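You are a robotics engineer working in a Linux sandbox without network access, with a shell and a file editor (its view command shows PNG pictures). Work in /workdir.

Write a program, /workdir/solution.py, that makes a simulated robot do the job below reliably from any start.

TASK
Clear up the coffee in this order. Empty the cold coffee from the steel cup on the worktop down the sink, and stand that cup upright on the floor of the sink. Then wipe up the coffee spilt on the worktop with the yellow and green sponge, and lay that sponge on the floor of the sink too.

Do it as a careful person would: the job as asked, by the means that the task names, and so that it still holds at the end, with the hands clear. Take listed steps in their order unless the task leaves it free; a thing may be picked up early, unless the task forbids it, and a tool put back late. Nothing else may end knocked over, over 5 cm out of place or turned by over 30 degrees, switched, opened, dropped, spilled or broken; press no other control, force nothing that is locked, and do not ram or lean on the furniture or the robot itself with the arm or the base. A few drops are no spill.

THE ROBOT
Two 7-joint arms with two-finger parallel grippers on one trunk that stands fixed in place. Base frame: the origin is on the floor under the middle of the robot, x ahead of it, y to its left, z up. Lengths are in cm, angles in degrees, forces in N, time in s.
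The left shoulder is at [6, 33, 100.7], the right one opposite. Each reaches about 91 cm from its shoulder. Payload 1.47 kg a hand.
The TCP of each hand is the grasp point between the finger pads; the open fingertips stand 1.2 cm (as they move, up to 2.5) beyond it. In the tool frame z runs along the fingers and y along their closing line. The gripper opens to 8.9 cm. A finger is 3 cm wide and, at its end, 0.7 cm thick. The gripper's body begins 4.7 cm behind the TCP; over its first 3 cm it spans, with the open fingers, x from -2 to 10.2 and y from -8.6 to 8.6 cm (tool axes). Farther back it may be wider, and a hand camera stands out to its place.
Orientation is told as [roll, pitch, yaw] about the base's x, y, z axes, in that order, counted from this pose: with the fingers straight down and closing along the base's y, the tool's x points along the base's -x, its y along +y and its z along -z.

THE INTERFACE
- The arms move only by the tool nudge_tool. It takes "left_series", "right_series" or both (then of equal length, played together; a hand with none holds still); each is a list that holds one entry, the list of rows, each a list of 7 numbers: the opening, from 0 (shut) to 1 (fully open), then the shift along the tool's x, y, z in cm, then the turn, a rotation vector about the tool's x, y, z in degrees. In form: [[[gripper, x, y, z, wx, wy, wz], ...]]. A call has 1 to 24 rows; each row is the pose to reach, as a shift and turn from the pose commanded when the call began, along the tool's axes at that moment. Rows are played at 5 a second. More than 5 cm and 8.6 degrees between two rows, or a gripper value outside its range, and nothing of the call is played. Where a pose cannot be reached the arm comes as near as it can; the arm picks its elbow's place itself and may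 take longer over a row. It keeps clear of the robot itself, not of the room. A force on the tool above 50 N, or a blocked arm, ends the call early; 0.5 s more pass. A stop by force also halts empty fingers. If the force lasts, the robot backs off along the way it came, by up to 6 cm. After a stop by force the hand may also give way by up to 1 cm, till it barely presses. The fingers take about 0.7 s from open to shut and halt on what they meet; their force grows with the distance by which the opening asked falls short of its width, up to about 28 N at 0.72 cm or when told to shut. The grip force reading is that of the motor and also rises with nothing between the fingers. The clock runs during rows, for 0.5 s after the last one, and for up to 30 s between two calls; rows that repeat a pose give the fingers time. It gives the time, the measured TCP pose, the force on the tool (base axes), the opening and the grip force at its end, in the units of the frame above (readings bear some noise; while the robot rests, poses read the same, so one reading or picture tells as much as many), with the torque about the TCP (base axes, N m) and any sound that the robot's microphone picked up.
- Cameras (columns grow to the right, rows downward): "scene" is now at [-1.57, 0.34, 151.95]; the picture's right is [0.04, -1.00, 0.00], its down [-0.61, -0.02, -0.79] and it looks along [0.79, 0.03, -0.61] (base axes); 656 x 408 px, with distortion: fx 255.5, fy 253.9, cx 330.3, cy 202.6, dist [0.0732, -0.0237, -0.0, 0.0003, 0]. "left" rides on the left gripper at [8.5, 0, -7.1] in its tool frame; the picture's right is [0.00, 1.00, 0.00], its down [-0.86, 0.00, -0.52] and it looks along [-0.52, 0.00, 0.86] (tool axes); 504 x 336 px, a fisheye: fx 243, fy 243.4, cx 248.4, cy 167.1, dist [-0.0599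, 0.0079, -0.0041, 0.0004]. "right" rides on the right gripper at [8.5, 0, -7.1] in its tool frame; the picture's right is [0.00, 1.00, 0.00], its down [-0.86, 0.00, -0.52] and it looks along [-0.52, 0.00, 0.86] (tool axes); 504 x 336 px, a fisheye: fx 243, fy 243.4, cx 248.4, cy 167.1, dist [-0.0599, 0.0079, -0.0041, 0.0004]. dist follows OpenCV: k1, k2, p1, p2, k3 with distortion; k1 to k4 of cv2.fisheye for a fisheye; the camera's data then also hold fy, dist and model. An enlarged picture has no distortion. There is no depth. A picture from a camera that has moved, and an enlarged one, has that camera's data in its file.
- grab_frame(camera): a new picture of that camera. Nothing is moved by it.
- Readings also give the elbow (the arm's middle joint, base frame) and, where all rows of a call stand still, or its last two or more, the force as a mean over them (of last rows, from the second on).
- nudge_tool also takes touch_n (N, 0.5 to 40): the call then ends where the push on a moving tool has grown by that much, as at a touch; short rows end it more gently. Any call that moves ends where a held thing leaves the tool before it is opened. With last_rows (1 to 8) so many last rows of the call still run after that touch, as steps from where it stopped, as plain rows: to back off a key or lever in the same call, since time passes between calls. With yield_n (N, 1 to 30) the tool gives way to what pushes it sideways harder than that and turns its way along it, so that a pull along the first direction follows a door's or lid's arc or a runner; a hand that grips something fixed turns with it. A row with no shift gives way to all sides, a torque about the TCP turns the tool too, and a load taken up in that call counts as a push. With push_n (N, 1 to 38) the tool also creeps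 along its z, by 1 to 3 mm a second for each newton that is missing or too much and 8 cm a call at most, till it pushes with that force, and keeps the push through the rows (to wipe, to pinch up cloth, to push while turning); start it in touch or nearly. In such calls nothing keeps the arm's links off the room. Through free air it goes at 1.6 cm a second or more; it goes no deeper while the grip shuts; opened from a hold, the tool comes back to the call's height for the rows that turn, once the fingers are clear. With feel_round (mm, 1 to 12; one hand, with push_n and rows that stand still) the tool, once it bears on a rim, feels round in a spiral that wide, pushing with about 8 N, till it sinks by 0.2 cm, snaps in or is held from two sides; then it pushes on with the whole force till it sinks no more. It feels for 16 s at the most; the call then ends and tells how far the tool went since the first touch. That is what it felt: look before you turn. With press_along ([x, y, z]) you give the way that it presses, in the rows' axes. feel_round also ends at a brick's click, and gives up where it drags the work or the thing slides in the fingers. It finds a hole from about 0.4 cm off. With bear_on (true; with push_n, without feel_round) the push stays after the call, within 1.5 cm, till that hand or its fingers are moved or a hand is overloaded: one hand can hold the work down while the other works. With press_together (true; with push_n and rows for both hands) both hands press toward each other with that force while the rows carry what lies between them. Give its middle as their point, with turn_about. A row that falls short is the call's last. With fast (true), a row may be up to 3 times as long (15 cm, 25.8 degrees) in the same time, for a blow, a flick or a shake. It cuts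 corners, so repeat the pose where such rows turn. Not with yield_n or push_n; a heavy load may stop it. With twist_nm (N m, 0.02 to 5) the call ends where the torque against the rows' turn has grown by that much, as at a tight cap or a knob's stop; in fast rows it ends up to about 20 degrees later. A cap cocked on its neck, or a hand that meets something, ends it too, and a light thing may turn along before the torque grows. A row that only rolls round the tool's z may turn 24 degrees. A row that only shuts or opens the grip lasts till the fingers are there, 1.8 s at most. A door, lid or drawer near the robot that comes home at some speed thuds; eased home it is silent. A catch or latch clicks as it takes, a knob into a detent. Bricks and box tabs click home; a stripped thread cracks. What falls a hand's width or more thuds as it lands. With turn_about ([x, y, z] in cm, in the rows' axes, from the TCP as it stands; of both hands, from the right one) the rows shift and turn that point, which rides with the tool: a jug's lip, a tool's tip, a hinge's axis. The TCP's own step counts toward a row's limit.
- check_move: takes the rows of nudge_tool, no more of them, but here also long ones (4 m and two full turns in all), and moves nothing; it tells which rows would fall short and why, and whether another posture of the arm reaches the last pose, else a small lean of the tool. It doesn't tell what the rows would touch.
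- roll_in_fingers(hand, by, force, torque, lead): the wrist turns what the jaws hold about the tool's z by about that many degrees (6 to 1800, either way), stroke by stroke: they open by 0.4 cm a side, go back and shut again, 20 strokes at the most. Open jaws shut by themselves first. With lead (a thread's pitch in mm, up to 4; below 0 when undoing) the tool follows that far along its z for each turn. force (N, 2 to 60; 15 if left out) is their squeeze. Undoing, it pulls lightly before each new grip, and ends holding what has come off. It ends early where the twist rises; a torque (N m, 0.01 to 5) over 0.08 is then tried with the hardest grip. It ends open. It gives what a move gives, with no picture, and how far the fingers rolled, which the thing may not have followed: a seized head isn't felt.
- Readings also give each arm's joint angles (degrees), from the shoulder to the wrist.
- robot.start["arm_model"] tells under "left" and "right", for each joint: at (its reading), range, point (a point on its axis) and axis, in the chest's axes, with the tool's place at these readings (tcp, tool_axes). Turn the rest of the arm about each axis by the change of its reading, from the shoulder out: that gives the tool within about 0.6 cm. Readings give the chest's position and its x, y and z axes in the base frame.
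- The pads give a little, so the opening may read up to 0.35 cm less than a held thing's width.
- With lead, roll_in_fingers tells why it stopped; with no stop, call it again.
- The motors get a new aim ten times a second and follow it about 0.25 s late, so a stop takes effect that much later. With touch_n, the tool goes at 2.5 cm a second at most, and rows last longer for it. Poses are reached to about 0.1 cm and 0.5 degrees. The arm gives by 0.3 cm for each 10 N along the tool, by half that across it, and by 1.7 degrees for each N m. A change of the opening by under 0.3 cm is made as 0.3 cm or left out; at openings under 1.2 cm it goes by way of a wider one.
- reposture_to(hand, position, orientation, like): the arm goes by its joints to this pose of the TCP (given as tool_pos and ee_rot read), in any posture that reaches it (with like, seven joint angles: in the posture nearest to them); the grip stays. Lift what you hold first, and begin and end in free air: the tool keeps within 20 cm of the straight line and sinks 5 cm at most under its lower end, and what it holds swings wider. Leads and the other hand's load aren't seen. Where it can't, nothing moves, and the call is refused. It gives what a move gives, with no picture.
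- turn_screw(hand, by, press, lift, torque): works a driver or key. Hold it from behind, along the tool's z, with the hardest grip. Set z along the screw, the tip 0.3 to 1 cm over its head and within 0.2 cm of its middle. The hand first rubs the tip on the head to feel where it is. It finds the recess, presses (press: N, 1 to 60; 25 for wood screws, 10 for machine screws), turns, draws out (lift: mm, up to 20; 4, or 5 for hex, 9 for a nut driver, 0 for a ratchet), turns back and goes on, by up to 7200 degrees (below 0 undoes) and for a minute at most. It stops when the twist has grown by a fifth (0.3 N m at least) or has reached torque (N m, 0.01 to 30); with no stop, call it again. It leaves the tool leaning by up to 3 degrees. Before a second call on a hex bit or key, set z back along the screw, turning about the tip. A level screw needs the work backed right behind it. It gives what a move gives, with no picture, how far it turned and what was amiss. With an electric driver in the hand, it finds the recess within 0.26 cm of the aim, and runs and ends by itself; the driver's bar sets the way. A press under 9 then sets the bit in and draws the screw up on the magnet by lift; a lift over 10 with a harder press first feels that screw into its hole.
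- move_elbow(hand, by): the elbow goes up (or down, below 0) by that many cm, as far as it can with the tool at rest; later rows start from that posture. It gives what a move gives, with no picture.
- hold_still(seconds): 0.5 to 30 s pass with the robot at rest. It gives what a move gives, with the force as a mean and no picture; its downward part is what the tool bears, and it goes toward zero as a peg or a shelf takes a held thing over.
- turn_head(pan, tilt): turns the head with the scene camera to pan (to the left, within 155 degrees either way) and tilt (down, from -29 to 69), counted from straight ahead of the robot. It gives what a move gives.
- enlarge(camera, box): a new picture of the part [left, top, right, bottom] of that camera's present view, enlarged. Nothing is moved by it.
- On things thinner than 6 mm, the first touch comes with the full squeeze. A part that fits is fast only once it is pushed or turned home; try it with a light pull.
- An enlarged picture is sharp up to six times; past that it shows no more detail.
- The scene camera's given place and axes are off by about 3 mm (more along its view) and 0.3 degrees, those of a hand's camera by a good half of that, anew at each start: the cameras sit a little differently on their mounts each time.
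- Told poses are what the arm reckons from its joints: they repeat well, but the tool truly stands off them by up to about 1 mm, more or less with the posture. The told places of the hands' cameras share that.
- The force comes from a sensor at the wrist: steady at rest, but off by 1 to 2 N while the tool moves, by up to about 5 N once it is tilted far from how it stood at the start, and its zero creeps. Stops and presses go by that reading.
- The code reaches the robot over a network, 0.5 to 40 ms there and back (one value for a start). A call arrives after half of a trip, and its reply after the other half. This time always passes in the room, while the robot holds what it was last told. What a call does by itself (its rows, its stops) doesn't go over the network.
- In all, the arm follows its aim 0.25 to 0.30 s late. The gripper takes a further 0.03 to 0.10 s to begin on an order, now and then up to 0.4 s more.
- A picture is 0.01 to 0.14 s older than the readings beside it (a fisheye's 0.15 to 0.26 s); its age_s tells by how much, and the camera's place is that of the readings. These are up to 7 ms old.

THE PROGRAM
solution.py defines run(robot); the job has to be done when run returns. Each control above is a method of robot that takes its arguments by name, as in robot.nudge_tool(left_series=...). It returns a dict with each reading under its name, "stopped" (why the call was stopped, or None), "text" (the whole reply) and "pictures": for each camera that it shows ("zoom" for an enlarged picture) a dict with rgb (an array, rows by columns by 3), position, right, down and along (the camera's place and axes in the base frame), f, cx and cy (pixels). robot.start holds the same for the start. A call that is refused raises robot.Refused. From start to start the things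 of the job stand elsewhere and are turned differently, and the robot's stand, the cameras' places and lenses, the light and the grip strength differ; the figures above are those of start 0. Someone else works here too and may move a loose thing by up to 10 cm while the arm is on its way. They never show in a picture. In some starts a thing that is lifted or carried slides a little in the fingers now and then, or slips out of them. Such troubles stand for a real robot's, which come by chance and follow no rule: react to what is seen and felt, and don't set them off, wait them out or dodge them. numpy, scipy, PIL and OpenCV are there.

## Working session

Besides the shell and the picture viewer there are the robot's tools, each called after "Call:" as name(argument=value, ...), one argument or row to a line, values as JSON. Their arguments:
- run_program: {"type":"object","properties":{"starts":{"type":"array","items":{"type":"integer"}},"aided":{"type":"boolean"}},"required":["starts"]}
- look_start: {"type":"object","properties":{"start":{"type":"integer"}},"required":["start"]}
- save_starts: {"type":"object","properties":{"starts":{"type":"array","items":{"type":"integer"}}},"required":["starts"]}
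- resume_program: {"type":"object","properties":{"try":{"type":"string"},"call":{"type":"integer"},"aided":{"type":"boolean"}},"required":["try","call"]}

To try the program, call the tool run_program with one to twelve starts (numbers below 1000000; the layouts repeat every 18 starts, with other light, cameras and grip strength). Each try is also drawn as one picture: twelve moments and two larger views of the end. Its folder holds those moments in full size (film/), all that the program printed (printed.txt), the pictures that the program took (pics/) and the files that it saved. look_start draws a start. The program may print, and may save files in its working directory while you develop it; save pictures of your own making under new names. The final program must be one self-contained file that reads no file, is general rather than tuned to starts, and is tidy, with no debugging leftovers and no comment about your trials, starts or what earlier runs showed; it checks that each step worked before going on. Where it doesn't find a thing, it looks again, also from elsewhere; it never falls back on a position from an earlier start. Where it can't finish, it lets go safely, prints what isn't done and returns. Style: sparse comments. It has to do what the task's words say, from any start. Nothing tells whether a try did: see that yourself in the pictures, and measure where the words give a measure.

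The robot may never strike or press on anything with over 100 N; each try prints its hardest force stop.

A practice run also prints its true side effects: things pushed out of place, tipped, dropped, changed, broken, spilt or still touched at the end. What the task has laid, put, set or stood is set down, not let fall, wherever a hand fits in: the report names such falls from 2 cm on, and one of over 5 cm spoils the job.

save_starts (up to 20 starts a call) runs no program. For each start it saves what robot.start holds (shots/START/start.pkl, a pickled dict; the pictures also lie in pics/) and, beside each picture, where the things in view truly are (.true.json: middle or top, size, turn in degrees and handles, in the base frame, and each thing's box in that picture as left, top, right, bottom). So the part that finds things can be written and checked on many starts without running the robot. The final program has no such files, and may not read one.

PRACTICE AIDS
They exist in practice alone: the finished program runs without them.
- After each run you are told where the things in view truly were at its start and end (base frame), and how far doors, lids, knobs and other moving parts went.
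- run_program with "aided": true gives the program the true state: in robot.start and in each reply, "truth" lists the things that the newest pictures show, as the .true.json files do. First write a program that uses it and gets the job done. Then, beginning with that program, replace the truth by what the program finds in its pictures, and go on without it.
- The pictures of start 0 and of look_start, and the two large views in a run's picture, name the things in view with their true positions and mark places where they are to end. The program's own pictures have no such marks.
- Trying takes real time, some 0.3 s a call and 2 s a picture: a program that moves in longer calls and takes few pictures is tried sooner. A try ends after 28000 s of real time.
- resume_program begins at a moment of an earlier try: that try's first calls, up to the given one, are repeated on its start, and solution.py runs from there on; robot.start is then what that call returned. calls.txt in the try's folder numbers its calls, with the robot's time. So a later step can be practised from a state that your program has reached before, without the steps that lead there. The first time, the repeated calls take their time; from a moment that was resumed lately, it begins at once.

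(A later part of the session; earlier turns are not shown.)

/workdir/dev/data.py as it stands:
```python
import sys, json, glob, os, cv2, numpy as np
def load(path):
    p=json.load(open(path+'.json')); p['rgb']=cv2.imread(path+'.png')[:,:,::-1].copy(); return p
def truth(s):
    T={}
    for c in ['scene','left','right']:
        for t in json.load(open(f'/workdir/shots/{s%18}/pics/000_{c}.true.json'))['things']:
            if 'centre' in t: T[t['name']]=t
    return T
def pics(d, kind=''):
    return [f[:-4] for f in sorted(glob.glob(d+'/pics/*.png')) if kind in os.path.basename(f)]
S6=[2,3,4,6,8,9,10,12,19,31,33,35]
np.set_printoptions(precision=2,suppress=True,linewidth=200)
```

```bash
cd /workdir/dev; cat plan3.py plan4.py; cat viz.py; cat t9.py; ls; ls ../runs
```

```text
from viz import *
np.set_printoptions(precision=0,suppress=True,linewidth=200)
s=pickle.load(open('/workdir/shots/0/start.pkl','rb')); K=Kin(s,'left'); KR=Kin(s,'right')
SK=[(66.5,28.5),(71.5,23.5),(61.5,33.5),(71.5,33.5),(61.5,23.5)]
def ev(K,path,q0,verbose=True):
  for sx,sy in SK:
    q=np.array(q0,float); print('SINK',sx,sy)
    for x,y,z,h,l in path:
        p=np.array([sx+x,sy+y,z]); q,e=K.ik(p,aim2(h,l),q)
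        print('  ',(x,y,z,round(h),round(l)),q,round(e,1),worst(spheres(K,q),sx,sy))
if __name__=='__main__':
  path=[(-5,-33,95.5,-35,30),(-6,-23,95.5,-35,30),(-6,-23,91,-35,30)]+[(-6,-23,91,-35+145*t,30*(1-t)**2) for t in (.25,.5,.75,1)]+[(-4,-25,87,110,-25),(-1.5,-25,86.5,110,-45),(0,-24.5,87.5,110,-60),(0,-24,90,110,-75),(0,-24,91,110,-82)]
  ev(K,path,[30,20,0,70,0,60,0.])
from plan3 import *
import itertools
SK=[(66.5,28.5),(71.5,28.5),(66.5,33.5),(71.5,33.5),(61.5,23.5)]
def score(x,y,h,l):
    out=[]
    for sx,sy in SK:
        worstc=99; j4=999; who=''
        q=np.array([35,30,0,70,0,60,0.])
        for z in (94,88,82,77,73):
            p=np.array([sx+x,sy+y,z]); q,e=KR.ik(p,aim2(h,l),q)
            o=clear(spheres(KR,q),sx,sy); o={k:v for k,v in o.items() if not (k=='finger/top')}
            k=min(o,key=o.get)
            if o[k]<worstc: worstc,who=o[k],k
            j4=min(j4,q[3] if e<0.3 else 0)
        out.append(f'{worstc:.1f} {who} {j4:.0f}')
    return out
for c in [(-6.5,-22,30,0),(-7,-23,30,0),(-6,-23,30,0),(-6,-23,35,8),(-5.5,-22.5,40,8),(-5.5,-23,40,15),(-4.5,-23,40,15),(-4.5,-23,50,15),(-4,-22.5,45,22)]:
    print(c,score(*c))
import sys; sys.path.insert(0,'/workdir/dev')
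from base import *
import pickle, json
def grid(c,z,x0,x1,y0,y1,res,step=5):
    im=np.ascontiguousarray(c.plan(z,x0,x1,y0,y1,res)[:,:,::-1])
    for x in range(int(np.ceil(x0/step)*step),int(x1),step):
        r=int((x1-x)/res); cv2.line(im,(0,r),(12,r),(0,255,255),1); cv2.putText(im,str(x),(14,r+4),0,0.4,(0,255,255),1)
        for y in range(int(np.ceil(y0/step)*step),int(y1),step): cv2.circle(im,(int((y1-y)/res),r),1,(0,0,255),-1)
    for y in range(int(np.ceil(y0/step)*step),int(y1),step):
        cc=int((y1-y)/res); cv2.putText(im,str(y),(cc-8,12),0,0.4,(0,255,255),1)
    return im
def load(path):
    p=json.load(open(path+'.json')); p['rgb']=cv2.imread(path+'.png')[:,:,::-1].copy(); return p
def spheres(K,q):
    p,R,P,A=K.fk(np.array(q,float))
    S=[]
    sh,el,W=P[0],P[3],P[4]
    for t in np.linspace(0,1,8): S.append((sh+(el-sh)*t,6.0,'upper'))
    fa=A[4]; 
    if fa@(W-el)<0: fa=-fa
    b=W-fa*34.25
    for t in np.linspace(0,1,3): S.append((el+(b-el)*t+fa*4*t,5.5,'elbow'))
    for t in np.linspace(0.15,1,10): S.append((b+(W-b)*t,4.8,'fore'))
    for sg in (-1,1):
        for d in (0,5,10): S.append((W+A[5]*sg*(5.5-0.25*d)-fa*d,4.2,'wrist%+d'%sg))
    S.append((p+R@[-5,0,-15],2.2,'box'))
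    z=R[:,2]
    for d in (9,12,15,18,21,24): S.append((p-z*d,4.5,'hand'))
    for sg in (-1,1):
        S.append((p+R@[0,6.6*sg,-6.5],2.0,'knuckle')); S.append((p+R@[0,4.8*sg,0],1.2,'finger'))
    S.append((p+R@[8.3,0,-7],2.4,'cam')); S.append((p+R@[6,0,-11],2,'cam'))
    return S
def draw(im,c,S,k=1):
    for ctr,r,n in S:
        uv=c.project(ctr)*k; d=np.linalg.norm(ctr-c.pos)
        if (ctr-c.pos)@c.R[2]>5:
            v=(ctr-c.pos)/d; a=np.cross(v,[0,0,1.]); a/=np.linalg.norm(a); b=np.cross(v,a); t=np.linspace(0,6.3,40)
            pts=c.project(ctr+r*(np.cos(t)[:,None]*a+np.sin(t)[:,None]*b))*k
            cv2.polylines(im,[pts.astype(np.int32)],True,(0,0,255),1)

def clear(S,sx,sy):
    out={}
    def upd(k,d):
        out[k]=min(out.get(k,99),d)
    for c,r,n in S:
        x,y,z=c[0]-sx,c[1]-sy,c[2]
        qx,qy=abs(x)-(16.2-7),abs(y)-(34-7)
        inside=-(np.hypot(max(qx,0),max(qy,0))+min(max(qx,qy),0)-7)
        if inside>0: d=min(np.hypot(inside,max(z-88.2,0)), z-70.2 if n!='finger' else 99)
        elif x<-24: d=np.hypot(-24-x,max(z-88,0))
        else: d=z-88.2 if n!='finger' else 99
        upd(n+'/top',d-r)
        def box(lo,hi): return np.linalg.norm(np.maximum(0,np.maximum(np.array(lo)-[x,y,z],[x,y,z]-np.array(hi))))
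        upd(n+'/caddy',box([6.3,-4,79],[16,25,89])-r); upd(n+'/soap',box([6,8,85],[14,14,102])-r)
        upd(n+'/rack',box([-19,32,88],[25,80,104])-r)
        upd(n+'/spout',min(np.linalg.norm(np.array([x,y,z])-[1.8+18.2*t,-8.3-6.9*t,zz])-rr for t,zz,rr in [(0,110,3),(0,114,3),(.2,116,2),(.4,116,2),(.6,117,2),(.8,117,2),(1,112,2),(1,104,2.2),(1,96,2.5)])-r)
    return out
def worst(S,sx,sy,n=3):
    o=clear(S,sx,sy); return ' '.join(f'{k}:{v:.1f}' for k,v in sorted(o.items(),key=lambda kv:kv[1])[:n])
FAR=np.diag([1.,-1,-1])
def aim2(h,l): return turn([0,0,1],h)@turn([0,1,0],-l)@FAR
from full import *
from data import *
import time
exec(open('inhand.py').read())
def toolpose(v):
    y=v.axes[0]; a=np.array([-0.52,0,0.86]); a/=np.linalg.norm(a); d=np.array([-a[2],0,a[0]])
    R=v.axes.T@np.array([[0,1,0],d,a]); return v.position-R@[8.5,0,-7.1],R
fs=[f'/workdir/runs/004_start0/pics/{n:03d}_left' for n in (17,19,23,27,29,31,34,38,47,49)]
for s in (40,41,42,45,55,56): fs+=pics(f'/workdir/runs/008_start{s}','_left')[-3:-1]
fs+=['/workdir/runs/008_start56/pics/015_right','/workdir/runs/008_start56/pics/037_left']
if len(sys.argv)>1: fs=sys.argv[1:]
ims=[]
for f in fs:
    v=View(load(f)); pose=toolpose(v); t=time.time(); g,sc=cup_in_hand(v,pose); t=time.time()-t
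    im=np.ascontiguousarray((255*(v.rgb/255)**0.6).astype(np.uint8)[:,:,::-1]); x,y,z,tl=g; tl=np.radians(tl); arc=np.radians(np.arange(0,360,10))[:,None]
    mouth,ahead=np.sin(tl)*X-np.cos(tl)*Z,np.cos(tl)*X+np.sin(tl)*Z
    for dp,r in ((0,RR),(DB,RB)):
        for p in v.project(pose[0]+(x*X+y*Y+z*Z-dp*mouth+r*(np.cos(arc)*ahead+np.sin(arc)*Y))@pose[1].T): cv2.circle(im,tuple(p.round().astype(int)),1,(0,0,255),-1)
    im=np.ascontiguousarray(im[100:,120:380]); cv2.putText(im,f'{x:.1f} {y:.1f} {z:.1f} {np.degrees(tl):.0f} s{sc:.2f}',(3,14),0,0.5,(0,255,255),2); ims.append(im)
print(t)
while len(ims)%6: ims.append(ims[0]*0)
cv2.imwrite('/workdir/v/a.png',np.vstack([np.hstack(ims[i:i+6]) for i in range(0,len(ims),6)]))
base.py
build.sh
data.py
ex1.py
ex2.py
ex3.py
ex4.py
ex5.py
ex_common.py
full.py
inhand.py
p1_geom.py
p2_see.py
p3_see.py
p4_arm.py
p5_job.py
plan1.py
plan2.py
plan3.py
plan4.py
replay.py
see.py
sheet.py
t1.py
t10.py
t2.py
t3.py
t4.py
t5.py
t6.py
t7.py
t8.py
t9.py
viz.py
002_start0
003_start0
004_start0
005_start0
006_start10
006_start12
006_start19
006_start2
006_start3
006_start31
006_start33
006_start35
006_start4
006_start6
006_start8
006_start9
007_start37
007_start38
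007_start48
008_start40
008_start41
008_start42
008_start45
008_start55
008_start56
```

Call:
run_program(
  starts=[54,57,61,62,64,65,67,68,69,70,71],
)

```text
start 54: the program ran to its end; ended at 171 s after 77 calls; force stops 0; side effects: none; picture: runs/009_start54/film.png
truly, at the start (base frame, cm): steel cup middle [63.5, -22.1, 91.8], turned 107.0 degrees; kitchen sink middle [66.5, 28.5, 78.5], turned -90.0 degrees; kitchen sink top [62.0, 28.5, 70.2], turned -90.0 degrees; sponge middle [57.0, -51.6, 89.6]; tap spout middle [77.3, 16.8, 113.6], turned to 0.0 degrees (shut -35.0, open 70.0); green rag middle [51.0, -15.1, 88.1], its own corners [[44.5, -9.1, 88.1], [47.8, -23.4, 88.1], [57.5, -21.1, 88.1], [54.1, -6.9, 88.1]], 100% lying open
truly, at the end (base frame, cm): steel cup middle [61.6, 28.6, 74.0], turned 76.0 degrees; kitchen sink middle [66.5, 28.5, 78.5], turned -90.0 degrees; kitchen sink top [62.0, 28.5, 70.2], turned -90.0 degrees; sponge middle [59.9, 7.4, 71.8]; pink rimmed food box middle [59.0, 69.3, 96.9], turned -90.0 degrees; mint dish cloth middle [60.2, 70.8, 97.9], its own corners [[52.9, 74.2, 101.5], [54.0, 66.0, 93.2], [64.4, 66.7, 101.7], [66.0, 73.8, 101.0]], 71% lying open; steel rice bowl middle [56.5, 80.5, 95.4], turned -90.0 degrees
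truly, parts that move: tap spout turns from -35 (shut) to 70 (open) degrees: 0 at the start, 0 to 0 on the way, 0 at the end; tap lever turns from 0 (shut) to 55 (open) degrees: 0 at the start, 0 to 0 on the way, 0 at the end; top kitchen drawer slides from 0 (shut) to 400 (open) mm: 0 at the start, 0 to 0 on the way, 0 at the end; dish soap pump slides from 0 (shut) to 12 (open) mm: -0 at the start, -0 to -0 on the way, -0 at the end; right sink cupboard door turns from 0 (shut) to 100 (open) degrees: 0 at the start, 0 to 0 on the way, 0 at the end; left sink cupboard door turns from 0 (shut) to 100 (open) degrees: 0 at the start, 0 to 0 on the way, 0 at the end
All done.

start 57: the program ran to its end; ended at 190 s after 92 calls; force stops 0; side effects: none; picture: runs/009_start57/film.png
truly, at the start (base frame, cm): steel cup middle [71.1, -19.0, 91.8], turned 40.0 degrees; kitchen sink middle [71.5, 28.5, 78.5], turned -90.0 degrees; kitchen sink top [67.0, 28.5, 70.2], turned -90.0 degrees; sponge middle [66.9, -53.3, 89.6]; green rag middle [56.0, -15.1, 88.1], its own corners [[49.5, -9.1, 88.1], [52.8, -23.4, 88.1], [62.5, -21.1, 88.1], [59.1, -6.9, 88.1]], 100% lying open
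truly, at the end (base frame, cm): steel cup middle [66.2, 27.1, 74.0], turned -17.0 degrees; kitchen sink middle [71.5, 28.5, 78.5], turned -90.0 degrees; kitchen sink top [67.0, 28.5, 70.2], turned -90.0 degrees; sponge middle [65.5, 7.0, 71.8]; pink rimmed food box middle [64.0, 69.3, 96.9], turned -90.0 degrees; mint dish cloth middle [65.2, 70.8, 97.9], its own corners [[57.9, 74.2, 101.5], [59.0, 66.0, 93.2], [69.4, 66.7, 101.7], [71.0, 73.8, 101.0]], 71% lying open
truly, parts that move: tap lever turns from 0 (shut) to 55 (open) degrees: 0 at the start, 0 to 0 on the way, 0 at the end; tap spout turns from -35 (shut) to 70 (open) degrees: 0 at the start, 0 to 0 on the way, 0 at the end; top kitchen drawer slides from 0 (shut) to 400 (open) mm: 0 at the start, 0 to 0 on the way, 0 at the end; dish soap pump slides from 0 (shut) to 12 (open) mm: -0 at the start, -0 to -0 on the way, -0 at the end; right sink cupboard door turns from 0 (shut) to 100 (open) degrees: 0 at the start, 0 to 0 on the way, 0 at the end; left sink cupboard door turns from 0 (shut) to 100 (open) degrees: 0 at the start, 0 to 0 on the way, 0 at the end
All done.

start 61: the program ran to its end; ended at 189 s after 92 calls; force stops 0; side effects: none; picture: runs/009_start61/film.png
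truly, at the start (base frame, cm): steel cup middle [69.0, -26.8, 91.8], turned -155.0 degrees; kitchen sink middle [66.5, 23.5, 78.5], turned -90.0 degrees; kitchen sink top [62.0, 23.5, 70.2], turned -90.0 degrees; sponge middle [63.1, -52.3, 89.6]; green rag middle [51.0, -20.1, 88.1], its own corners [[44.5, -14.1, 88.1], [47.8, -28.4, 88.1], [57.5, -26.1, 88.1], [54.1, -11.9, 88.1]], 100% lying open
truly, at the end (base frame, cm): steel cup middle [61.9, 23.8, 74.0], turned 173.0 degrees; kitchen sink middle [66.5, 23.5, 78.5], turned -90.0 degrees; kitchen sink top [62.0, 23.5, 70.2], turned -90.0 degrees; sponge middle [60.0, 2.1, 71.8]; pink rimmed food box middle [59.0, 64.3, 96.9], turned -90.0 degrees; mint dish cloth middle [60.2, 65.8, 97.9], its own corners [[52.9, 69.2, 101.5], [54.0, 61.0, 93.2], [64.4, 61.7, 101.7], [66.0, 68.8, 101.0]], 71% lying open; steel rice bowl middle [56.5, 75.5, 95.4], turned -90.0 degrees; steel cup middle [55.0, 86.5, 96.5], turned -90.0 degrees
truly, parts that move: tap lever turns from 0 (shut) to 55 (open) degrees: 0 at the start, 0 to 0 on the way, 0 at the end; tap spout turns from -35 (shut) to 70 (open) degrees: 0 at the start, 0 to 0 on the way, 0 at the end; top kitchen drawer slides from 0 (shut) to 400 (open) mm: 0 at the start, 0 to 0 on the way, 0 at the end; dish soap pump slides from 0 (shut) to 12 (open) mm: -0 at the start, -0 to -0 on the way, -0 at the end; right sink cupboard door turns from 0 (shut) to 100 (open) degrees: 0 at the start, 0 to 0 on the way, 0 at the end; left sink cupboard door turns from 0 (shut) to 100 (open) degrees: 0 at the start, 0 to 0 on the way, 0 at the end
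All done.

start 62: the program ran to its end; ended at 187 s after 93 calls; force stops 0; side effects: none; picture: runs/009_start62/film.png
truly, at the start (base frame, cm): steel cup middle [68.6, -33.3, 91.8], turned 26.0 degrees; kitchen sink middle [66.5, 23.5, 78.5], turned -90.0 degrees; kitchen sink top [62.0, 23.5, 70.2], turned -90.0 degrees; sponge middle [57.8, -57.3, 89.6]; green rag middle [51.0, -20.1, 88.1], its own corners [[44.5, -14.1, 88.1], [47.8, -28.4, 88.1], [57.5, -26.1, 88.1], [54.1, -11.9, 88.1]], 100% lying open; tap spout middle [77.3, 11.8, 113.6], turned to 0.0 degrees (shut -35.0, open 70.0)
truly, at the end (base frame, cm): steel cup middle [60.6, 23.2, 74.0], turned -7.0 degrees; kitchen sink middle [66.5, 23.5, 78.5], turned -90.0 degrees; kitchen sink top [62.0, 23.5, 70.2], turned -90.0 degrees; sponge middle [58.9, 1.8, 71.8]; pink rimmed food box middle [59.0, 64.3, 96.9], turned -90.0 degrees; mint dish cloth middle [60.2, 65.8, 97.9], its own corners [[52.9, 69.2, 101.5], [54.0, 61.0, 93.2], [64.4, 61.7, 101.7], [66.0, 68.8, 101.0]], 71% lying open; steel rice bowl middle [56.5, 75.5, 95.4], turned -90.0 degrees; steel cup middle [55.0, 86.5, 96.5], turned -90.0 degrees
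truly, parts that move: tap spout turns from -35 (shut) to 70 (open) degrees: 0 at the start, 0 to 0 on the way, 0 at the end; tap lever turns from 0 (shut) to 55 (open) degrees: 0 at the start, 0 to 0 on the way, 0 at the end; top kitchen drawer slides from 0 (shut) to 400 (open) mm: 0 at the start, 0 to 0 on the way, 0 at the end; dish soap pump slides from 0 (shut) to 12 (open) mm: -0 at the start, -0 to -0 on the way, -0 at the end; right sink cupboard door turns from 0 (shut) to 100 (open) degrees: 0 at the start, 0 to 0 on the way, 0 at the end; left sink cupboard door turns from 0 (shut) to 100 (open) degrees: 0 at the start, 0 to 0 on the way, 0 at the end
All done.

start 64: the program ran to its end; ended at 163 s after 77 calls; force stops 0; side effects: none; picture: runs/009_start64/film.png
truly, at the start (base frame, cm): steel cup middle [64.7, -21.6, 91.8], turned 79.0 degrees; kitchen sink middle [61.5, 28.5, 78.5], turned -90.0 degrees; kitchen sink top [57.0, 28.5, 70.2], turned -90.0 degrees; sponge middle [46.4, -44.7, 89.6]; green rag middle [46.0, -15.1, 88.1], its own corners [[39.5, -9.1, 88.1], [42.8, -23.4, 88.1], [52.5, -21.1, 88.1], [49.1, -6.9, 88.1]], 100% lying open; tap spout middle [72.3, 16.8, 113.6], turned to 0.0 degrees (shut -35.0, open 70.0)
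truly, at the end (base frame, cm): steel cup middle [57.4, 27.7, 74.0], turned 37.0 degrees; kitchen sink middle [61.5, 28.5, 78.5], turned -90.0 degrees; kitchen sink top [57.0, 28.5, 70.2], turned -90.0 degrees; sponge middle [55.7, 6.6, 71.8]; pink rimmed food box middle [54.0, 69.3, 96.9], turned -90.0 degrees; mint dish cloth middle [55.2, 70.8, 97.9], its own corners [[47.9, 74.2, 101.5], [49.0, 66.0, 93.2], [59.4, 66.7, 101.7], [61.0, 73.8, 101.0]], 71% lying open; steel rice bowl middle [51.5, 80.5, 95.4], turned -90.0 degrees; long spoon middle [69.6, 68.0, 103.6], turned -90.0 degrees; empty drinking flask middle [64.5, 77.6, 101.6], turned -90.0 degrees; long spoon middle [71.0, 68.0, 103.6], turned -90.0 degrees
truly, parts that move: tap spout turns from -35 (shut) to 70 (open) degrees: 0 at the start, 0 to 0 on the way, 0 at the end; tap lever turns from 0 (shut) to 55 (open) degrees: 0 at the start, 0 to 0 on the way, 0 at the end; top kitchen drawer slides from 0 (shut) to 400 (open) mm: 0 at the start, 0 to 0 on the way, 0 at the end; dish soap pump slides from 0 (shut) to 12 (open) mm: -0 at the start, -0 to -0 on the way, -0 at the end; right sink cupboard door turns from 0 (shut) to 100 (open) degrees: 0 at the start, 0 to 0 on the way, 0 at the end; left sink cupboard door turns from 0 (shut) to 100 (open) degrees: 0 at the start, 0 to 0 on the way, 0 at the end
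All done.

start 65: the program ran to its end; ended at 162 s after 76 calls; force stops 0; side effects: none; picture: runs/009_start65/film.png
truly, at the start (base frame, cm): steel cup middle [65.7, -17.8, 91.8], turned 147.0 degrees; kitchen sink middle [66.5, 28.5, 78.5], turned -90.0 degrees; kitchen sink top [62.0, 28.5, 70.2], turned -90.0 degrees; sponge middle [61.3, -50.8, 89.6]; tap spout middle [77.3, 16.8, 113.6], turned to 0.0 degrees (shut -35.0, open 70.0); green rag middle [51.0, -15.1, 88.1], its own corners [[44.5, -9.1, 88.1], [47.8, -23.4, 88.1], [57.5, -21.1, 88.1], [54.1, -6.9, 88.1]], 100% lying open
truly, at the end (base frame, cm): steel cup middle [62.8, 24.7, 74.0], turned 114.0 degrees; kitchen sink middle [66.5, 28.5, 78.5], turned -90.0 degrees; kitchen sink top [62.0, 28.5, 70.2], turned -90.0 degrees; sponge middle [59.3, 6.9, 71.8]; pink rimmed food box middle [59.0, 69.3, 96.9], turned -90.0 degrees; mint dish cloth middle [60.2, 70.8, 97.9], its own corners [[52.9, 74.2, 101.5], [54.0, 66.0, 93.2], [64.4, 66.7, 101.7], [66.0, 73.8, 101.0]], 71% lying open; steel rice bowl middle [56.5, 80.5, 95.4], turned -90.0 degrees
truly, parts that move: tap spout turns from -35 (shut) to 70 (open) degrees: 0 at the start, 0 to 0 on the way, 0 at the end; tap lever turns from 0 (shut) to 55 (open) degrees: 0 at the start, 0 to 0 on the way, 0 at the end; top kitchen drawer slides from 0 (shut) to 400 (open) mm: 0 at the start, 0 to 0 on the way, 0 at the end; dish soap pump slides from 0 (shut) to 12 (open) mm: -0 at the start, -0 to -0 on the way, -0 at the end; right sink cupboard door turns from 0 (shut) to 100 (open) degrees: 0 at the start, 0 to 0 on the way, 0 at the end; left sink cupboard door turns from 0 (shut) to 100 (open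) degrees: 0 at the start, 0 to 0 on the way, 0 at the end
All done.

start 67: the program ran to its end; ended at 166 s after 78 calls; force stops 0; side effects: none; picture: runs/009_start67/film.png
truly, at the start (base frame, cm): steel cup middle [68.7, -14.3, 91.8], turned -135.0 degrees; kitchen sink middle [66.5, 28.5, 78.5], turned -90.0 degrees; kitchen sink top [62.0, 28.5, 70.2], turned -90.0 degrees; sponge middle [67.2, -38.1, 89.6]; tap spout middle [77.3, 16.8, 113.6], turned to 0.0 degrees (shut -35.0, open 70.0); green rag middle [51.0, -15.1, 88.1], its own corners [[44.5, -9.1, 88.1], [47.8, -23.4, 88.1], [57.5, -21.1, 88.1], [54.1, -6.9, 88.1]], 100% lying open
truly, at the end (base frame, cm): steel cup middle [62.3, 27.8, 74.0], turned 171.0 degrees; kitchen sink middle [66.5, 28.5, 78.5], turned -90.0 degrees; kitchen sink top [62.0, 28.5, 70.2], turned -90.0 degrees; sponge middle [60.2, 6.4, 71.8]; pink rimmed food box middle [59.0, 69.3, 96.9], turned -90.0 degrees; mint dish cloth middle [60.2, 70.8, 97.9], its own corners [[52.9, 74.2, 101.5], [54.0, 66.0, 93.2], [64.4, 66.7, 101.7], [66.0, 73.8, 101.0]], 71% lying open; steel rice bowl middle [56.5, 80.5, 95.4], turned -90.0 degrees
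truly, parts that move: tap spout turns from -35 (shut) to 70 (open) degrees: 0 at the start, 0 to 0 on the way, 0 at the end; tap lever turns from 0 (shut) to 55 (open) degrees: 0 at the start, 0 to 0 on the way, 0 at the end; top kitchen drawer slides from 0 (shut) to 400 (open) mm: 0 at the start, 0 to 0 on the way, 0 at the end; dish soap pump slides from 0 (shut) to 12 (open) mm: -0 at the start, -0 to -0 on the way, -0 at the end; right sink cupboard door turns from 0 (shut) to 100 (open) degrees: 0 at the start, 0 to 0 on the way, 0 at the end; left sink cupboard door turns from 0 (shut) to 100 (open) degrees: 0 at the start, 0 to 0 on the way, 0 at the end
All done.

start 68: the program ran to its end; ended at 163 s after 76 calls; force stops 0; side effects: none; picture: runs/009_start68/film.png
truly, at the start (base frame, cm): steel cup middle [66.5, -16.5, 91.8], turned 15.0 degrees; kitchen sink middle [66.5, 23.5, 78.5], turned -90.0 degrees; kitchen sink top [62.0, 23.5, 70.2], turned -90.0 degrees; sponge middle [62.0, -55.4, 89.6]; green rag middle [51.0, -20.1, 88.1], its own corners [[44.5, -14.1, 88.1], [47.8, -28.4, 88.1], [57.5, -26.1, 88.1], [54.1, -11.9, 88.1]], 100% lying open; tap spout middle [77.3, 11.8, 113.6], turned to 0.0 degrees (shut -35.0, open 70.0)
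truly, at the end (base frame, cm): steel cup middle [61.4, 23.8, 74.0], turned -24.0 degrees; kitchen sink middle [66.5, 23.5, 78.5], turned -90.0 degrees; kitchen sink top [62.0, 23.5, 70.2], turned -90.0 degrees; sponge middle [59.2, 2.4, 71.8]; pink rimmed food box middle [59.0, 64.3, 96.9], turned -90.0 degrees; mint dish cloth middle [60.2, 65.8, 97.9], its own corners [[52.9, 69.2, 101.5], [54.0, 61.0, 93.2], [64.4, 61.7, 101.7], [66.0, 68.8, 101.0]], 71% lying open; steel rice bowl middle [56.5, 75.5, 95.4], turned -90.0 degrees; drinking flask cap middle [69.5, 72.8, 109.4], turned -90.0 degrees; steel cup middle [55.0, 86.5, 96.5], turned -90.0 degrees
truly, parts that move: tap spout turns from -35 (shut) to 70 (open) degrees: 0 at the start, 0 to 0 on the way, 0 at the end; tap lever turns from 0 (shut) to 55 (open) degrees: 0 at the start, 0 to 0 on the way, 0 at the end; dish soap pump slides from 0 (shut) to 12 (open) mm: -0 at the start, -0 to -0 on the way, -0 at the end; right sink cupboard door turns from 0 (shut) to 100 (open) degrees: 0 at the start, 0 to 0 on the way, 0 at the end; left sink cupboard door turns from 0 (shut) to 100 (open) degrees: 0 at the start, 0 to 0 on the way, 0 at the end; top kitchen drawer slides from 0 (shut) to 400 (open) mm: 0 at the start, 0 to 0 on the way, 0 at the end
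All done.

start 69: the program ran to its end; ended at 169 s after 76 calls; force stops 0; side effects: none; picture: runs/009_start69/film.png
truly, at the start (base frame, cm): steel cup middle [64.4, -15.6, 91.8], turned -146.0 degrees; kitchen sink middle [66.5, 33.5, 78.5], turned -90.0 degrees; kitchen sink top [62.0, 33.5, 70.2], turned -90.0 degrees; sponge middle [53.3, -42.5, 89.6]; pressure cooker lid middle [60.5, -93.5, 109.9], turned -125.0 degrees; tap spout middle [77.3, 21.8, 113.6], turned to 0.0 degrees (shut -35.0, open 70.0); pressure cooker middle [60.5, -93.5, 100.0], turned -125.0 degrees; green rag middle [51.0, -10.1, 88.1], its own corners [[44.5, -4.1, 88.1], [47.8, -18.4, 88.1], [57.5, -16.1, 88.1], [54.1, -1.9, 88.1]], 100% lying open
truly, at the end (base frame, cm): steel cup middle [61.1, 33.4, 74.0], turned 170.0 degrees; kitchen sink middle [66.5, 33.5, 78.5], turned -90.0 degrees; kitchen sink top [62.0, 33.5, 70.2], turned -90.0 degrees; sponge middle [59.7, 12.0, 71.8]; pink rimmed food box middle [59.0, 74.3, 96.9], turned -90.0 degrees; mint dish cloth middle [60.2, 75.8, 97.9], its own corners [[52.9, 79.2, 101.5], [54.0, 71.0, 93.2], [64.4, 71.7, 101.7], [66.0, 78.8, 101.0]], 71% lying open
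truly, parts that move: tap spout turns from -35 (shut) to 70 (open) degrees: 0 at the start, 0 to 0 on the way, 0 at the end; tap lever turns from 0 (shut) to 55 (open) degrees: 0 at the start, 0 to 0 on the way, 0 at the end; top kitchen drawer slides from 0 (shut) to 400 (open) mm: 0 at the start, 0 to 0 on the way, 0 at the end; dish soap pump slides from 0 (shut) to 12 (open) mm: -0 at the start, -0 to -0 on the way, -0 at the end; right sink cupboard door turns from 0 (shut) to 100 (open) degrees: 0 at the start, 0 to 0 on the way, 0 at the end; left sink cupboard door turns from 0 (shut) to 100 (open) degrees: 0 at the start, 0 to 0 on the way, 0 at the end
All done.

start 70: the program ran to its end; ended at 161 s after 76 calls; force stops 0; side effects: none; picture: runs/009_start70/film.png
truly, at the start (base frame, cm): steel cup middle [59.7, -16.4, 91.8], turned 95.0 degrees; kitchen sink middle [61.5, 33.5, 78.5], turned -90.0 degrees; kitchen sink top [57.0, 33.5, 70.2], turned -90.0 degrees; sponge middle [62.3, -34.3, 89.6]; green rag middle [46.0, -10.1, 88.1], its own corners [[39.5, -4.1, 88.1], [42.8, -18.4, 88.1], [52.5, -16.0, 88.1], [49.1, -1.9, 88.1]], 100% lying open; tap spout middle [72.3, 21.8, 113.6], turned to 0.0 degrees (shut -35.0, open 70.0)
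truly, at the end (base frame, cm): steel cup middle [56.8, 33.4, 74.0], turned 56.0 degrees; kitchen sink middle [61.5, 33.5, 78.5], turned -90.0 degrees; kitchen sink top [57.0, 33.5, 70.2], turned -90.0 degrees; sponge middle [54.5, 12.1, 71.8]; pink rimmed food box middle [54.0, 74.3, 96.9], turned -90.0 degrees; mint dish cloth middle [55.2, 75.8, 97.9], its own corners [[47.9, 79.2, 101.5], [49.0, 71.0, 93.2], [59.4, 71.7, 101.7], [61.0, 78.9, 101.0]], 71% lying open; steel rice bowl middle [51.5, 85.5, 95.4], turned -90.0 degrees
truly, parts that move: tap spout turns from -35 (shut) to 70 (open) degrees: 0 at the start, 0 to 0 on the way, 0 at the end; tap lever turns from 0 (shut) to 55 (open) degrees: 0 at the start, 0 to 0 on the way, 0 at the end; top kitchen drawer slides from 0 (shut) to 400 (open) mm: 0 at the start, 0 to 0 on the way, 0 at the end; dish soap pump slides from 0 (shut) to 12 (open) mm: -0 at the start, -0 to -0 on the way, -0 at the end; right sink cupboard door turns from 0 (shut) to 100 (open) degrees: 0 at the start, 0 to 0 on the way, 0 at the end; left sink cupboard door turns from 0 (shut) to 100 (open) degrees: 0 at the start, 0 to 0 on the way, 0 at the end
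All done.

start 71: the program ran to its end; ended at 167 s after 77 calls; force stops 0; side effects: none; picture: runs/009_start71/film.png
truly, at the start (base frame, cm): steel cup middle [61.9, -18.8, 91.8], turned -98.0 degrees; kitchen sink middle [61.5, 33.5, 78.5], turned -90.0 degrees; kitchen sink top [57.0, 33.5, 70.2], turned -90.0 degrees; sponge middle [47.7, -47.1, 89.6]; tap spout middle [72.3, 21.8, 113.6], turned to 0.0 degrees (shut -35.0, open 70.0); green rag middle [46.0, -10.1, 88.1], its own corners [[39.5, -4.1, 88.1], [42.8, -18.4, 88.1], [52.5, -16.1, 88.1], [49.1, -1.9, 88.1]], 100% lying open
truly, at the end (base frame, cm): steel cup middle [56.2, 33.5, 74.0], turned -140.0 degrees; kitchen sink middle [61.5, 33.5, 78.5], turned -90.0 degrees; kitchen sink top [57.0, 33.5, 70.2], turned -90.0 degrees; sponge middle [54.0, 12.0, 71.8]; pink rimmed food box middle [54.0, 74.3, 96.9], turned -90.0 degrees; mint dish cloth middle [55.2, 75.8, 97.9], its own corners [[47.9, 79.2, 101.5], [49.0, 71.0, 93.2], [59.4, 71.7, 101.7], [61.0, 78.8, 101.0]], 71% lying open; steel rice bowl middle [51.5, 85.5, 95.4], turned -90.0 degrees
truly, parts that move: tap spout turns from -35 (shut) to 70 (open) degrees: 0 at the start, 0 to 0 on the way, 0 at the end; tap lever turns from 0 (shut) to 55 (open) degrees: 0 at the start, 0 to 0 on the way, 0 at the end; top kitchen drawer slides from 0 (shut) to 400 (open) mm: 0 at the start, 0 to 0 on the way, 0 at the end; dish soap pump slides from 0 (shut) to 12 (open) mm: -0 at the start, -0 to -0 on the way, -0 at the end; right sink cupboard door turns from 0 (shut) to 100 (open) degrees: 0 at the start, 0 to 0 on the way, 0 at the end; left sink cupboard door turns from 0 (shut) to 100 (open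) degrees: 0 at the start, 0 to 0 on the way, 0 at the end
All done.
```

```bash
cd /workdir/dev; python3 - <<'E' > /tmp/fs.txt
from data import *
fs=[]
for s in (54,57,61,62,64,65,67,68,69,70,71): fs+=pics(f'/workdir/runs/009_start{s}','_left')[-3:-1]
print(' '.join(fs))
E
python3 t9.py $(cat /tmp/fs.txt); cat ../runs/009_start65/log.txt | cut -c1-200; grep -c RETRY ../runs/009*/log.txt
```

```text
0.5210466384887695
3.5 r swing [ 29. -59. 120.] [-48 -28   0 108   1  91  -4] F [ 0.1  0.2 -0.3] o 8.88 0.0  
6.9 l swing [ 29.  59. 120.] [-49 -28   0 107   1  91  -4] F [-0.1  0.1  0. ] o 8.88 0.0  
sink 0.68 [66.6 28.2] -1.5
cups [array([ 65.5, -18.2,  95.5]), array([67.1, -1.7, 95.5]), array([51.7, -0.2, 95.5])]
10.9 l swing [ 42.1   7.8 113. ] [ 35 -33   1 134  -2  43   6] F [0.2 0.8 0.5] o 8.88 0.0  
13.3 l 9  [ 60.4 -13.8 105. ] [37 27  5 79 -3 44  2] F [-0.1  0.9  1.1] o 8.88 0.1  
  ring 0.83
  seen 0 [ 66.  -18.   95.5]
14.7 l 3  [ 63.9 -16.2  98.2] [38 38  4 73 -4 39  2] F [0.  0.9 0.4] o 8.88 0.0  
  ring 0.83
  seen 1 [ 65.6 -17.7  95.5]
17.5 l 11 {'touch_n': 4} [ 65.6 -17.6  93.5] [38 46  4 66 -4 38  2] F [0.2 1.2 0.1] o 8.88 0.0  
  ring 0.63
  seen 2 [ 65.9 -17.6  95.5]
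19.5 l 1  [ 65.6 -17.6  93.6] [38 46  4 66 -4 38  2] F [-0.3  1.1  0.5] o 7.23 28.1  
20.7 l 3  [ 65.6 -17.6  95.6] [38 45  4 65 -4 40  2] F [ 0.   0.9 -0.3] o 7.23 28.0  
24.8 l 18  [60.   5.4 95.5] [ 17  10  10 119  10  22 -19] F [ 0.2  0.8 -0.8] o 7.23 27.7  
26.4 l 5  [60.   5.3 91. ] [ 18  15  10 121  10  15 -19] F [ 0.3  0.9 -0.5] o 7.23 27.9  
29.5 l 13  [60.   5.4 91. ] [ 41  27 -14  92  -1  59  63] F [-0.1  0.1 -1.3] o 7.23 28.0  
32.7 l 13  [60.1  5.4 91. ] [ 45  31 -23  87  13  64 128] F [ 0.2  0.3 -1.5] o 7.23 27.3  
36.0 l 14  [62.1  4.3 86.3] [ 23  26  -3 108  66  35  77] F [-0.2  1.1  0. ] o 7.19 26.2  
39.5 l 14  [64.9  4.2 91. ] [  3  33   8 108 106  64  36] F [1.2 3.2 1.2] o 7.16 24.3  
46.0 l 17  [59.9  5.4 91. ] [ 40  30 -15  86   6  65  99] F [ 0.2  0.1 -0.5] o 7.16 23.9  
49.9 l 17  [60.   5.3 91. ] [ 16  15  12 121   9  16 -18] F [ 0.1  1.1 -0.2] o 7.16 24.3  
inside [17. 28. 34.] 47.0
52.4 l 9  [61.9 28.4 88. ] [ -20   23   16  107   30   54 -105] F [-0.2  0.8  0.1] o 6.93 25.1  
56.8 l 19 {'touch_n': 6} [61.9 28.4 78.7] [ -19   33   17  109   32   43 -111] F [-0.2  0.5  0.6] o 6.93 25.4  
59.4 l 19 {'touch_n': 3} [61.9 28.4 76.2] [ -19   36   17  108   32   40 -112] F [-0.4  1.   1.1] o 6.93 24.8 STOP stopped in row 11 (left hand): the force on the tool changed by as much as was asked;
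60.6 l 1  [61.9 28.4 76.2] [ -19   36   17  108   32   40 -112] F [-0.3  1.1  1. ] o 8.88 0.0  
62.5 l 7  [60.6 36.8 91. ] [ -28   21   14  104   28   62 -110] F [-0.9  0.8  0.5] o 8.88 0.0  
  ring 0.74
63.5 l 2  [60.3 39.2 95. ] [ -30   19   13   99   27   69 -110] F [-0.1  0.6  0.4] o 8.88 0.1  
65.4 l 6  [ 47.9  39.5 110. ] [ -35   -7    9  106   30   91 -110] F [-0.3  0.7  1.1] o 8.88 0.1  
68.2 l swing [ 28.9  59.  120. ] [-49 -28   0 108   1  91  -4] F [ 0.3  0.3 -0.3] o 8.88 0.0  
spills [(array([ 50.3, -38.1]), array([ 58.1, -28.1]))]
sponge [ 60.4 -50.6  88.  167.2]
70.0 r swing [ 45.  -33.3 113. ] [ -1 -34  -1 128   4  64 -12] F [-0.5  0.5 -0.3] o 8.88 0.0  
72.8 r 7  [ 58.  -49.8 102.6] [ -9   4  -9 106   1  58  -5] F [-0.1  0.1 -0.3] o 8.88 0.1  
  seen 0 [ 61.4 -50.7  88.  -12. ]
74.8 r 3  [ 61.4 -50.9  95.8] [-11  22  -8  90   3  68  -8] F [ 0.1  0.  -0.2] o 8.88 0.0  
  seen 1 [ 61.5 -50.9  88.  -12.8]
77.5 r 10 {'touch_n': 4} [ 61.4 -50.8  91. ] [-11  25  -8  94   4  62  -8] F [-0.1 -0.1 -0.1] o 8.88 0.1  
  seen 2 [ 61.7 -50.8  88.  -13.1]
78.6 r 1  [ 61.6 -50.9  91.4] [-11  25  -8  93   4  62  -7] F [-0.9  0.1  4. ] o 4.16 9.9  
80.1 r 2  [ 61.5 -50.8  93. ] [-11  24  -8  92   4  64  -7] F [-0.1  0.  -0.3] o 4.19 7.6  
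81.6 r 4  [ 52.7 -40.1  93.1] [ -4   3  -4 120   0  58  -9] F [-0.1 -0.1  0.3] o 4.19 7.8  
83.8 r 13 {'touch_n': 4} [ 52.9 -40.2  91.6] [ -5   4  -4 121   1  55  -9] F [-0.7  0.2  1.6] o 4.12 8.4 STOP stopped in row 9 (right hand): the force on the tool changed by as much as was asked; the 
88.4 r 20 {'push_n': 7} [ 52.8 -27.8  91. ] [  4   4   3 122  -1  54   7] F [-0.3 -3.7  6.8] o 4.19 10.0  
92.5 r 18 {'push_n': 7} [ 52.8 -38.6  91. ] [ -4   4  -3 122   1  54  -8] F [-0.4  4.1  6.7] o 4.19 9.4  
97.5 r 22 {'push_n': 7} [ 55.7 -28.2  91. ] [  4   9   2 115  -1  56   7] F [ 0.3 -4.   6.5] o 4.19 9.2  
101.4 r 17 {'push_n': 7} [ 55.6 -38.6  91. ] [ -4   9  -3 116   1  55  -7] F [-0.2  3.9  7.1] o 4.19 9.7  
102.8 r 4  [ 54.1 -48.4  93.1] [-10   9  -8 112   1  59 -18] F [ 0.  -0.1 -0.2] o 4.12 8.7  
film [-0.006  0.015  0.044  0.061  0.068]
104.0 r 3  [ 51.6 -40.8  93.1] [ -5   1  -4 122   0  57 -10] F [-0.1  0.  -0.8] o 4.12 7.9  
106.1 r 12 {'touch_n': 4} [ 51.7 -40.9  91.6] [ -6   2  -4 123   0  55 -10] F [0.  0.  1.5] o 4.16 8.7 STOP stopped in row 8 (right hand): the force on the tool changed by as much as was asked; the co
111.1 r 22 {'push_n': 7} [ 51.8 -27.2  91. ] [  4   2   4 124  -1  53   8] F [-0.4 -3.9  6.8] o 4.19 10.1  
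115.6 r 20 {'push_n': 7} [ 51.7 -39.3  91. ] [ -5   2  -4 124   1  54  -9] F [-0.5  3.5  6.6] o 4.19 9.8  
121.0 r 24 {'push_n': 7} [ 54.3 -27.4  91. ] [  4   7   3 119  -1  54   8] F [ 0.2 -3.6  6.8] o 4.19 10.0  
125.5 r 20 {'push_n': 7} [ 54.3 -39.4  91. ] [ -4   7  -3 118   1  55  -9] F [0.1 3.9 6.8] o 4.19 10.4  
130.9 r 24 {'push_n': 7} [ 57.  -27.5  91. ] [  4  12   2 112  -1  56   7] F [-0.2 -3.7  6.6] o 4.19 9.7  
135.4 r 20 {'push_n': 7} [ 56.9 -39.3  91. ] [ -4  11  -3 113   1  56  -8] F [-0.1  4.3  7.3] o 4.19 9.7  
136.8 r 4  [ 54.  -48.4  93.1] [-10   9  -8 112   1  59 -18] F [-0.2  0.1 -0.4] o 4.12 7.8  
film [-0.007 -0.     0.009  0.012  0.022]
139.8 r 12  [56.7 -9.6 93.6] [15 18 11 99 -4 63  9] F [ 0.4  0.3 -0.3] o 4.12 8.0  
141.5 r 5  [59.5  7.  93.9] [ 29  44  14  58 -10  78  13] F [ 0.1 -0.1 -0.5] o 4.12 8.2  
145.6 r 18 {'touch_n': 6} [59.6  6.9 85.2] [ 28  47  13  68 -10  66  14] F [ 0.1  0.2 -0.2] o 4.12 7.6  
149.8 r 18 {'touch_n': 6} [59.5  7.  76.2] [ 29  54  12  72 -12  56  14] F [-0.1  0.2 -0.2] o 4.12 8.6  
152.6 r 19 {'touch_n': 3} [59.6  7.  73.8] [ 29  56  12  71 -12  54  15] F [0.1 0.2 1.1] o 4.16 8.7 STOP stopped in row 11 (right hand): the force on the tool changed by as much as was asked; the comm
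153.8 r 1  [59.5  7.  73.8] [ 29  56  12  71 -12  54  14] F [-0.1  0.4 -0.1] o 8.84 0.1  
155.7 r 7  [59.4  7.  90.9] [ 29  45  13  63 -10  74  13] F [ 0.4  0.2 -0.6] o 8.84 0.1  
156.7 r 2  [59.5  7.  95.1] [30 45 13 56 -9 80 12] F [ 0.3  0.6 -0.9] o 8.84 0.0  
159.2 r 6  [ 47.1   7.4 110. ] [33 23 16 65 -6 92 20] F [-0.3  0.3 -0.5] o 8.84 0.1  
161.6 r swing [ 28.9 -59.  120. ] [-48 -28   0 108   0  91  -4] F [-0.3  0.1  0.1] o 8.84 0.1  
../runs/009_start54/log.txt:0
../runs/009_start57/log.txt:0
../runs/009_start61/log.txt:0
../runs/009_start62/log.txt:0
../runs/009_start64/log.txt:0
../runs/009_start65/log.txt:0
../runs/009_start67/log.txt:0
../runs/009_start68/log.txt:0
../runs/009_start69/log.txt:0
../runs/009_start70/log.txt:0
../runs/009_start71/log.txt:0
```

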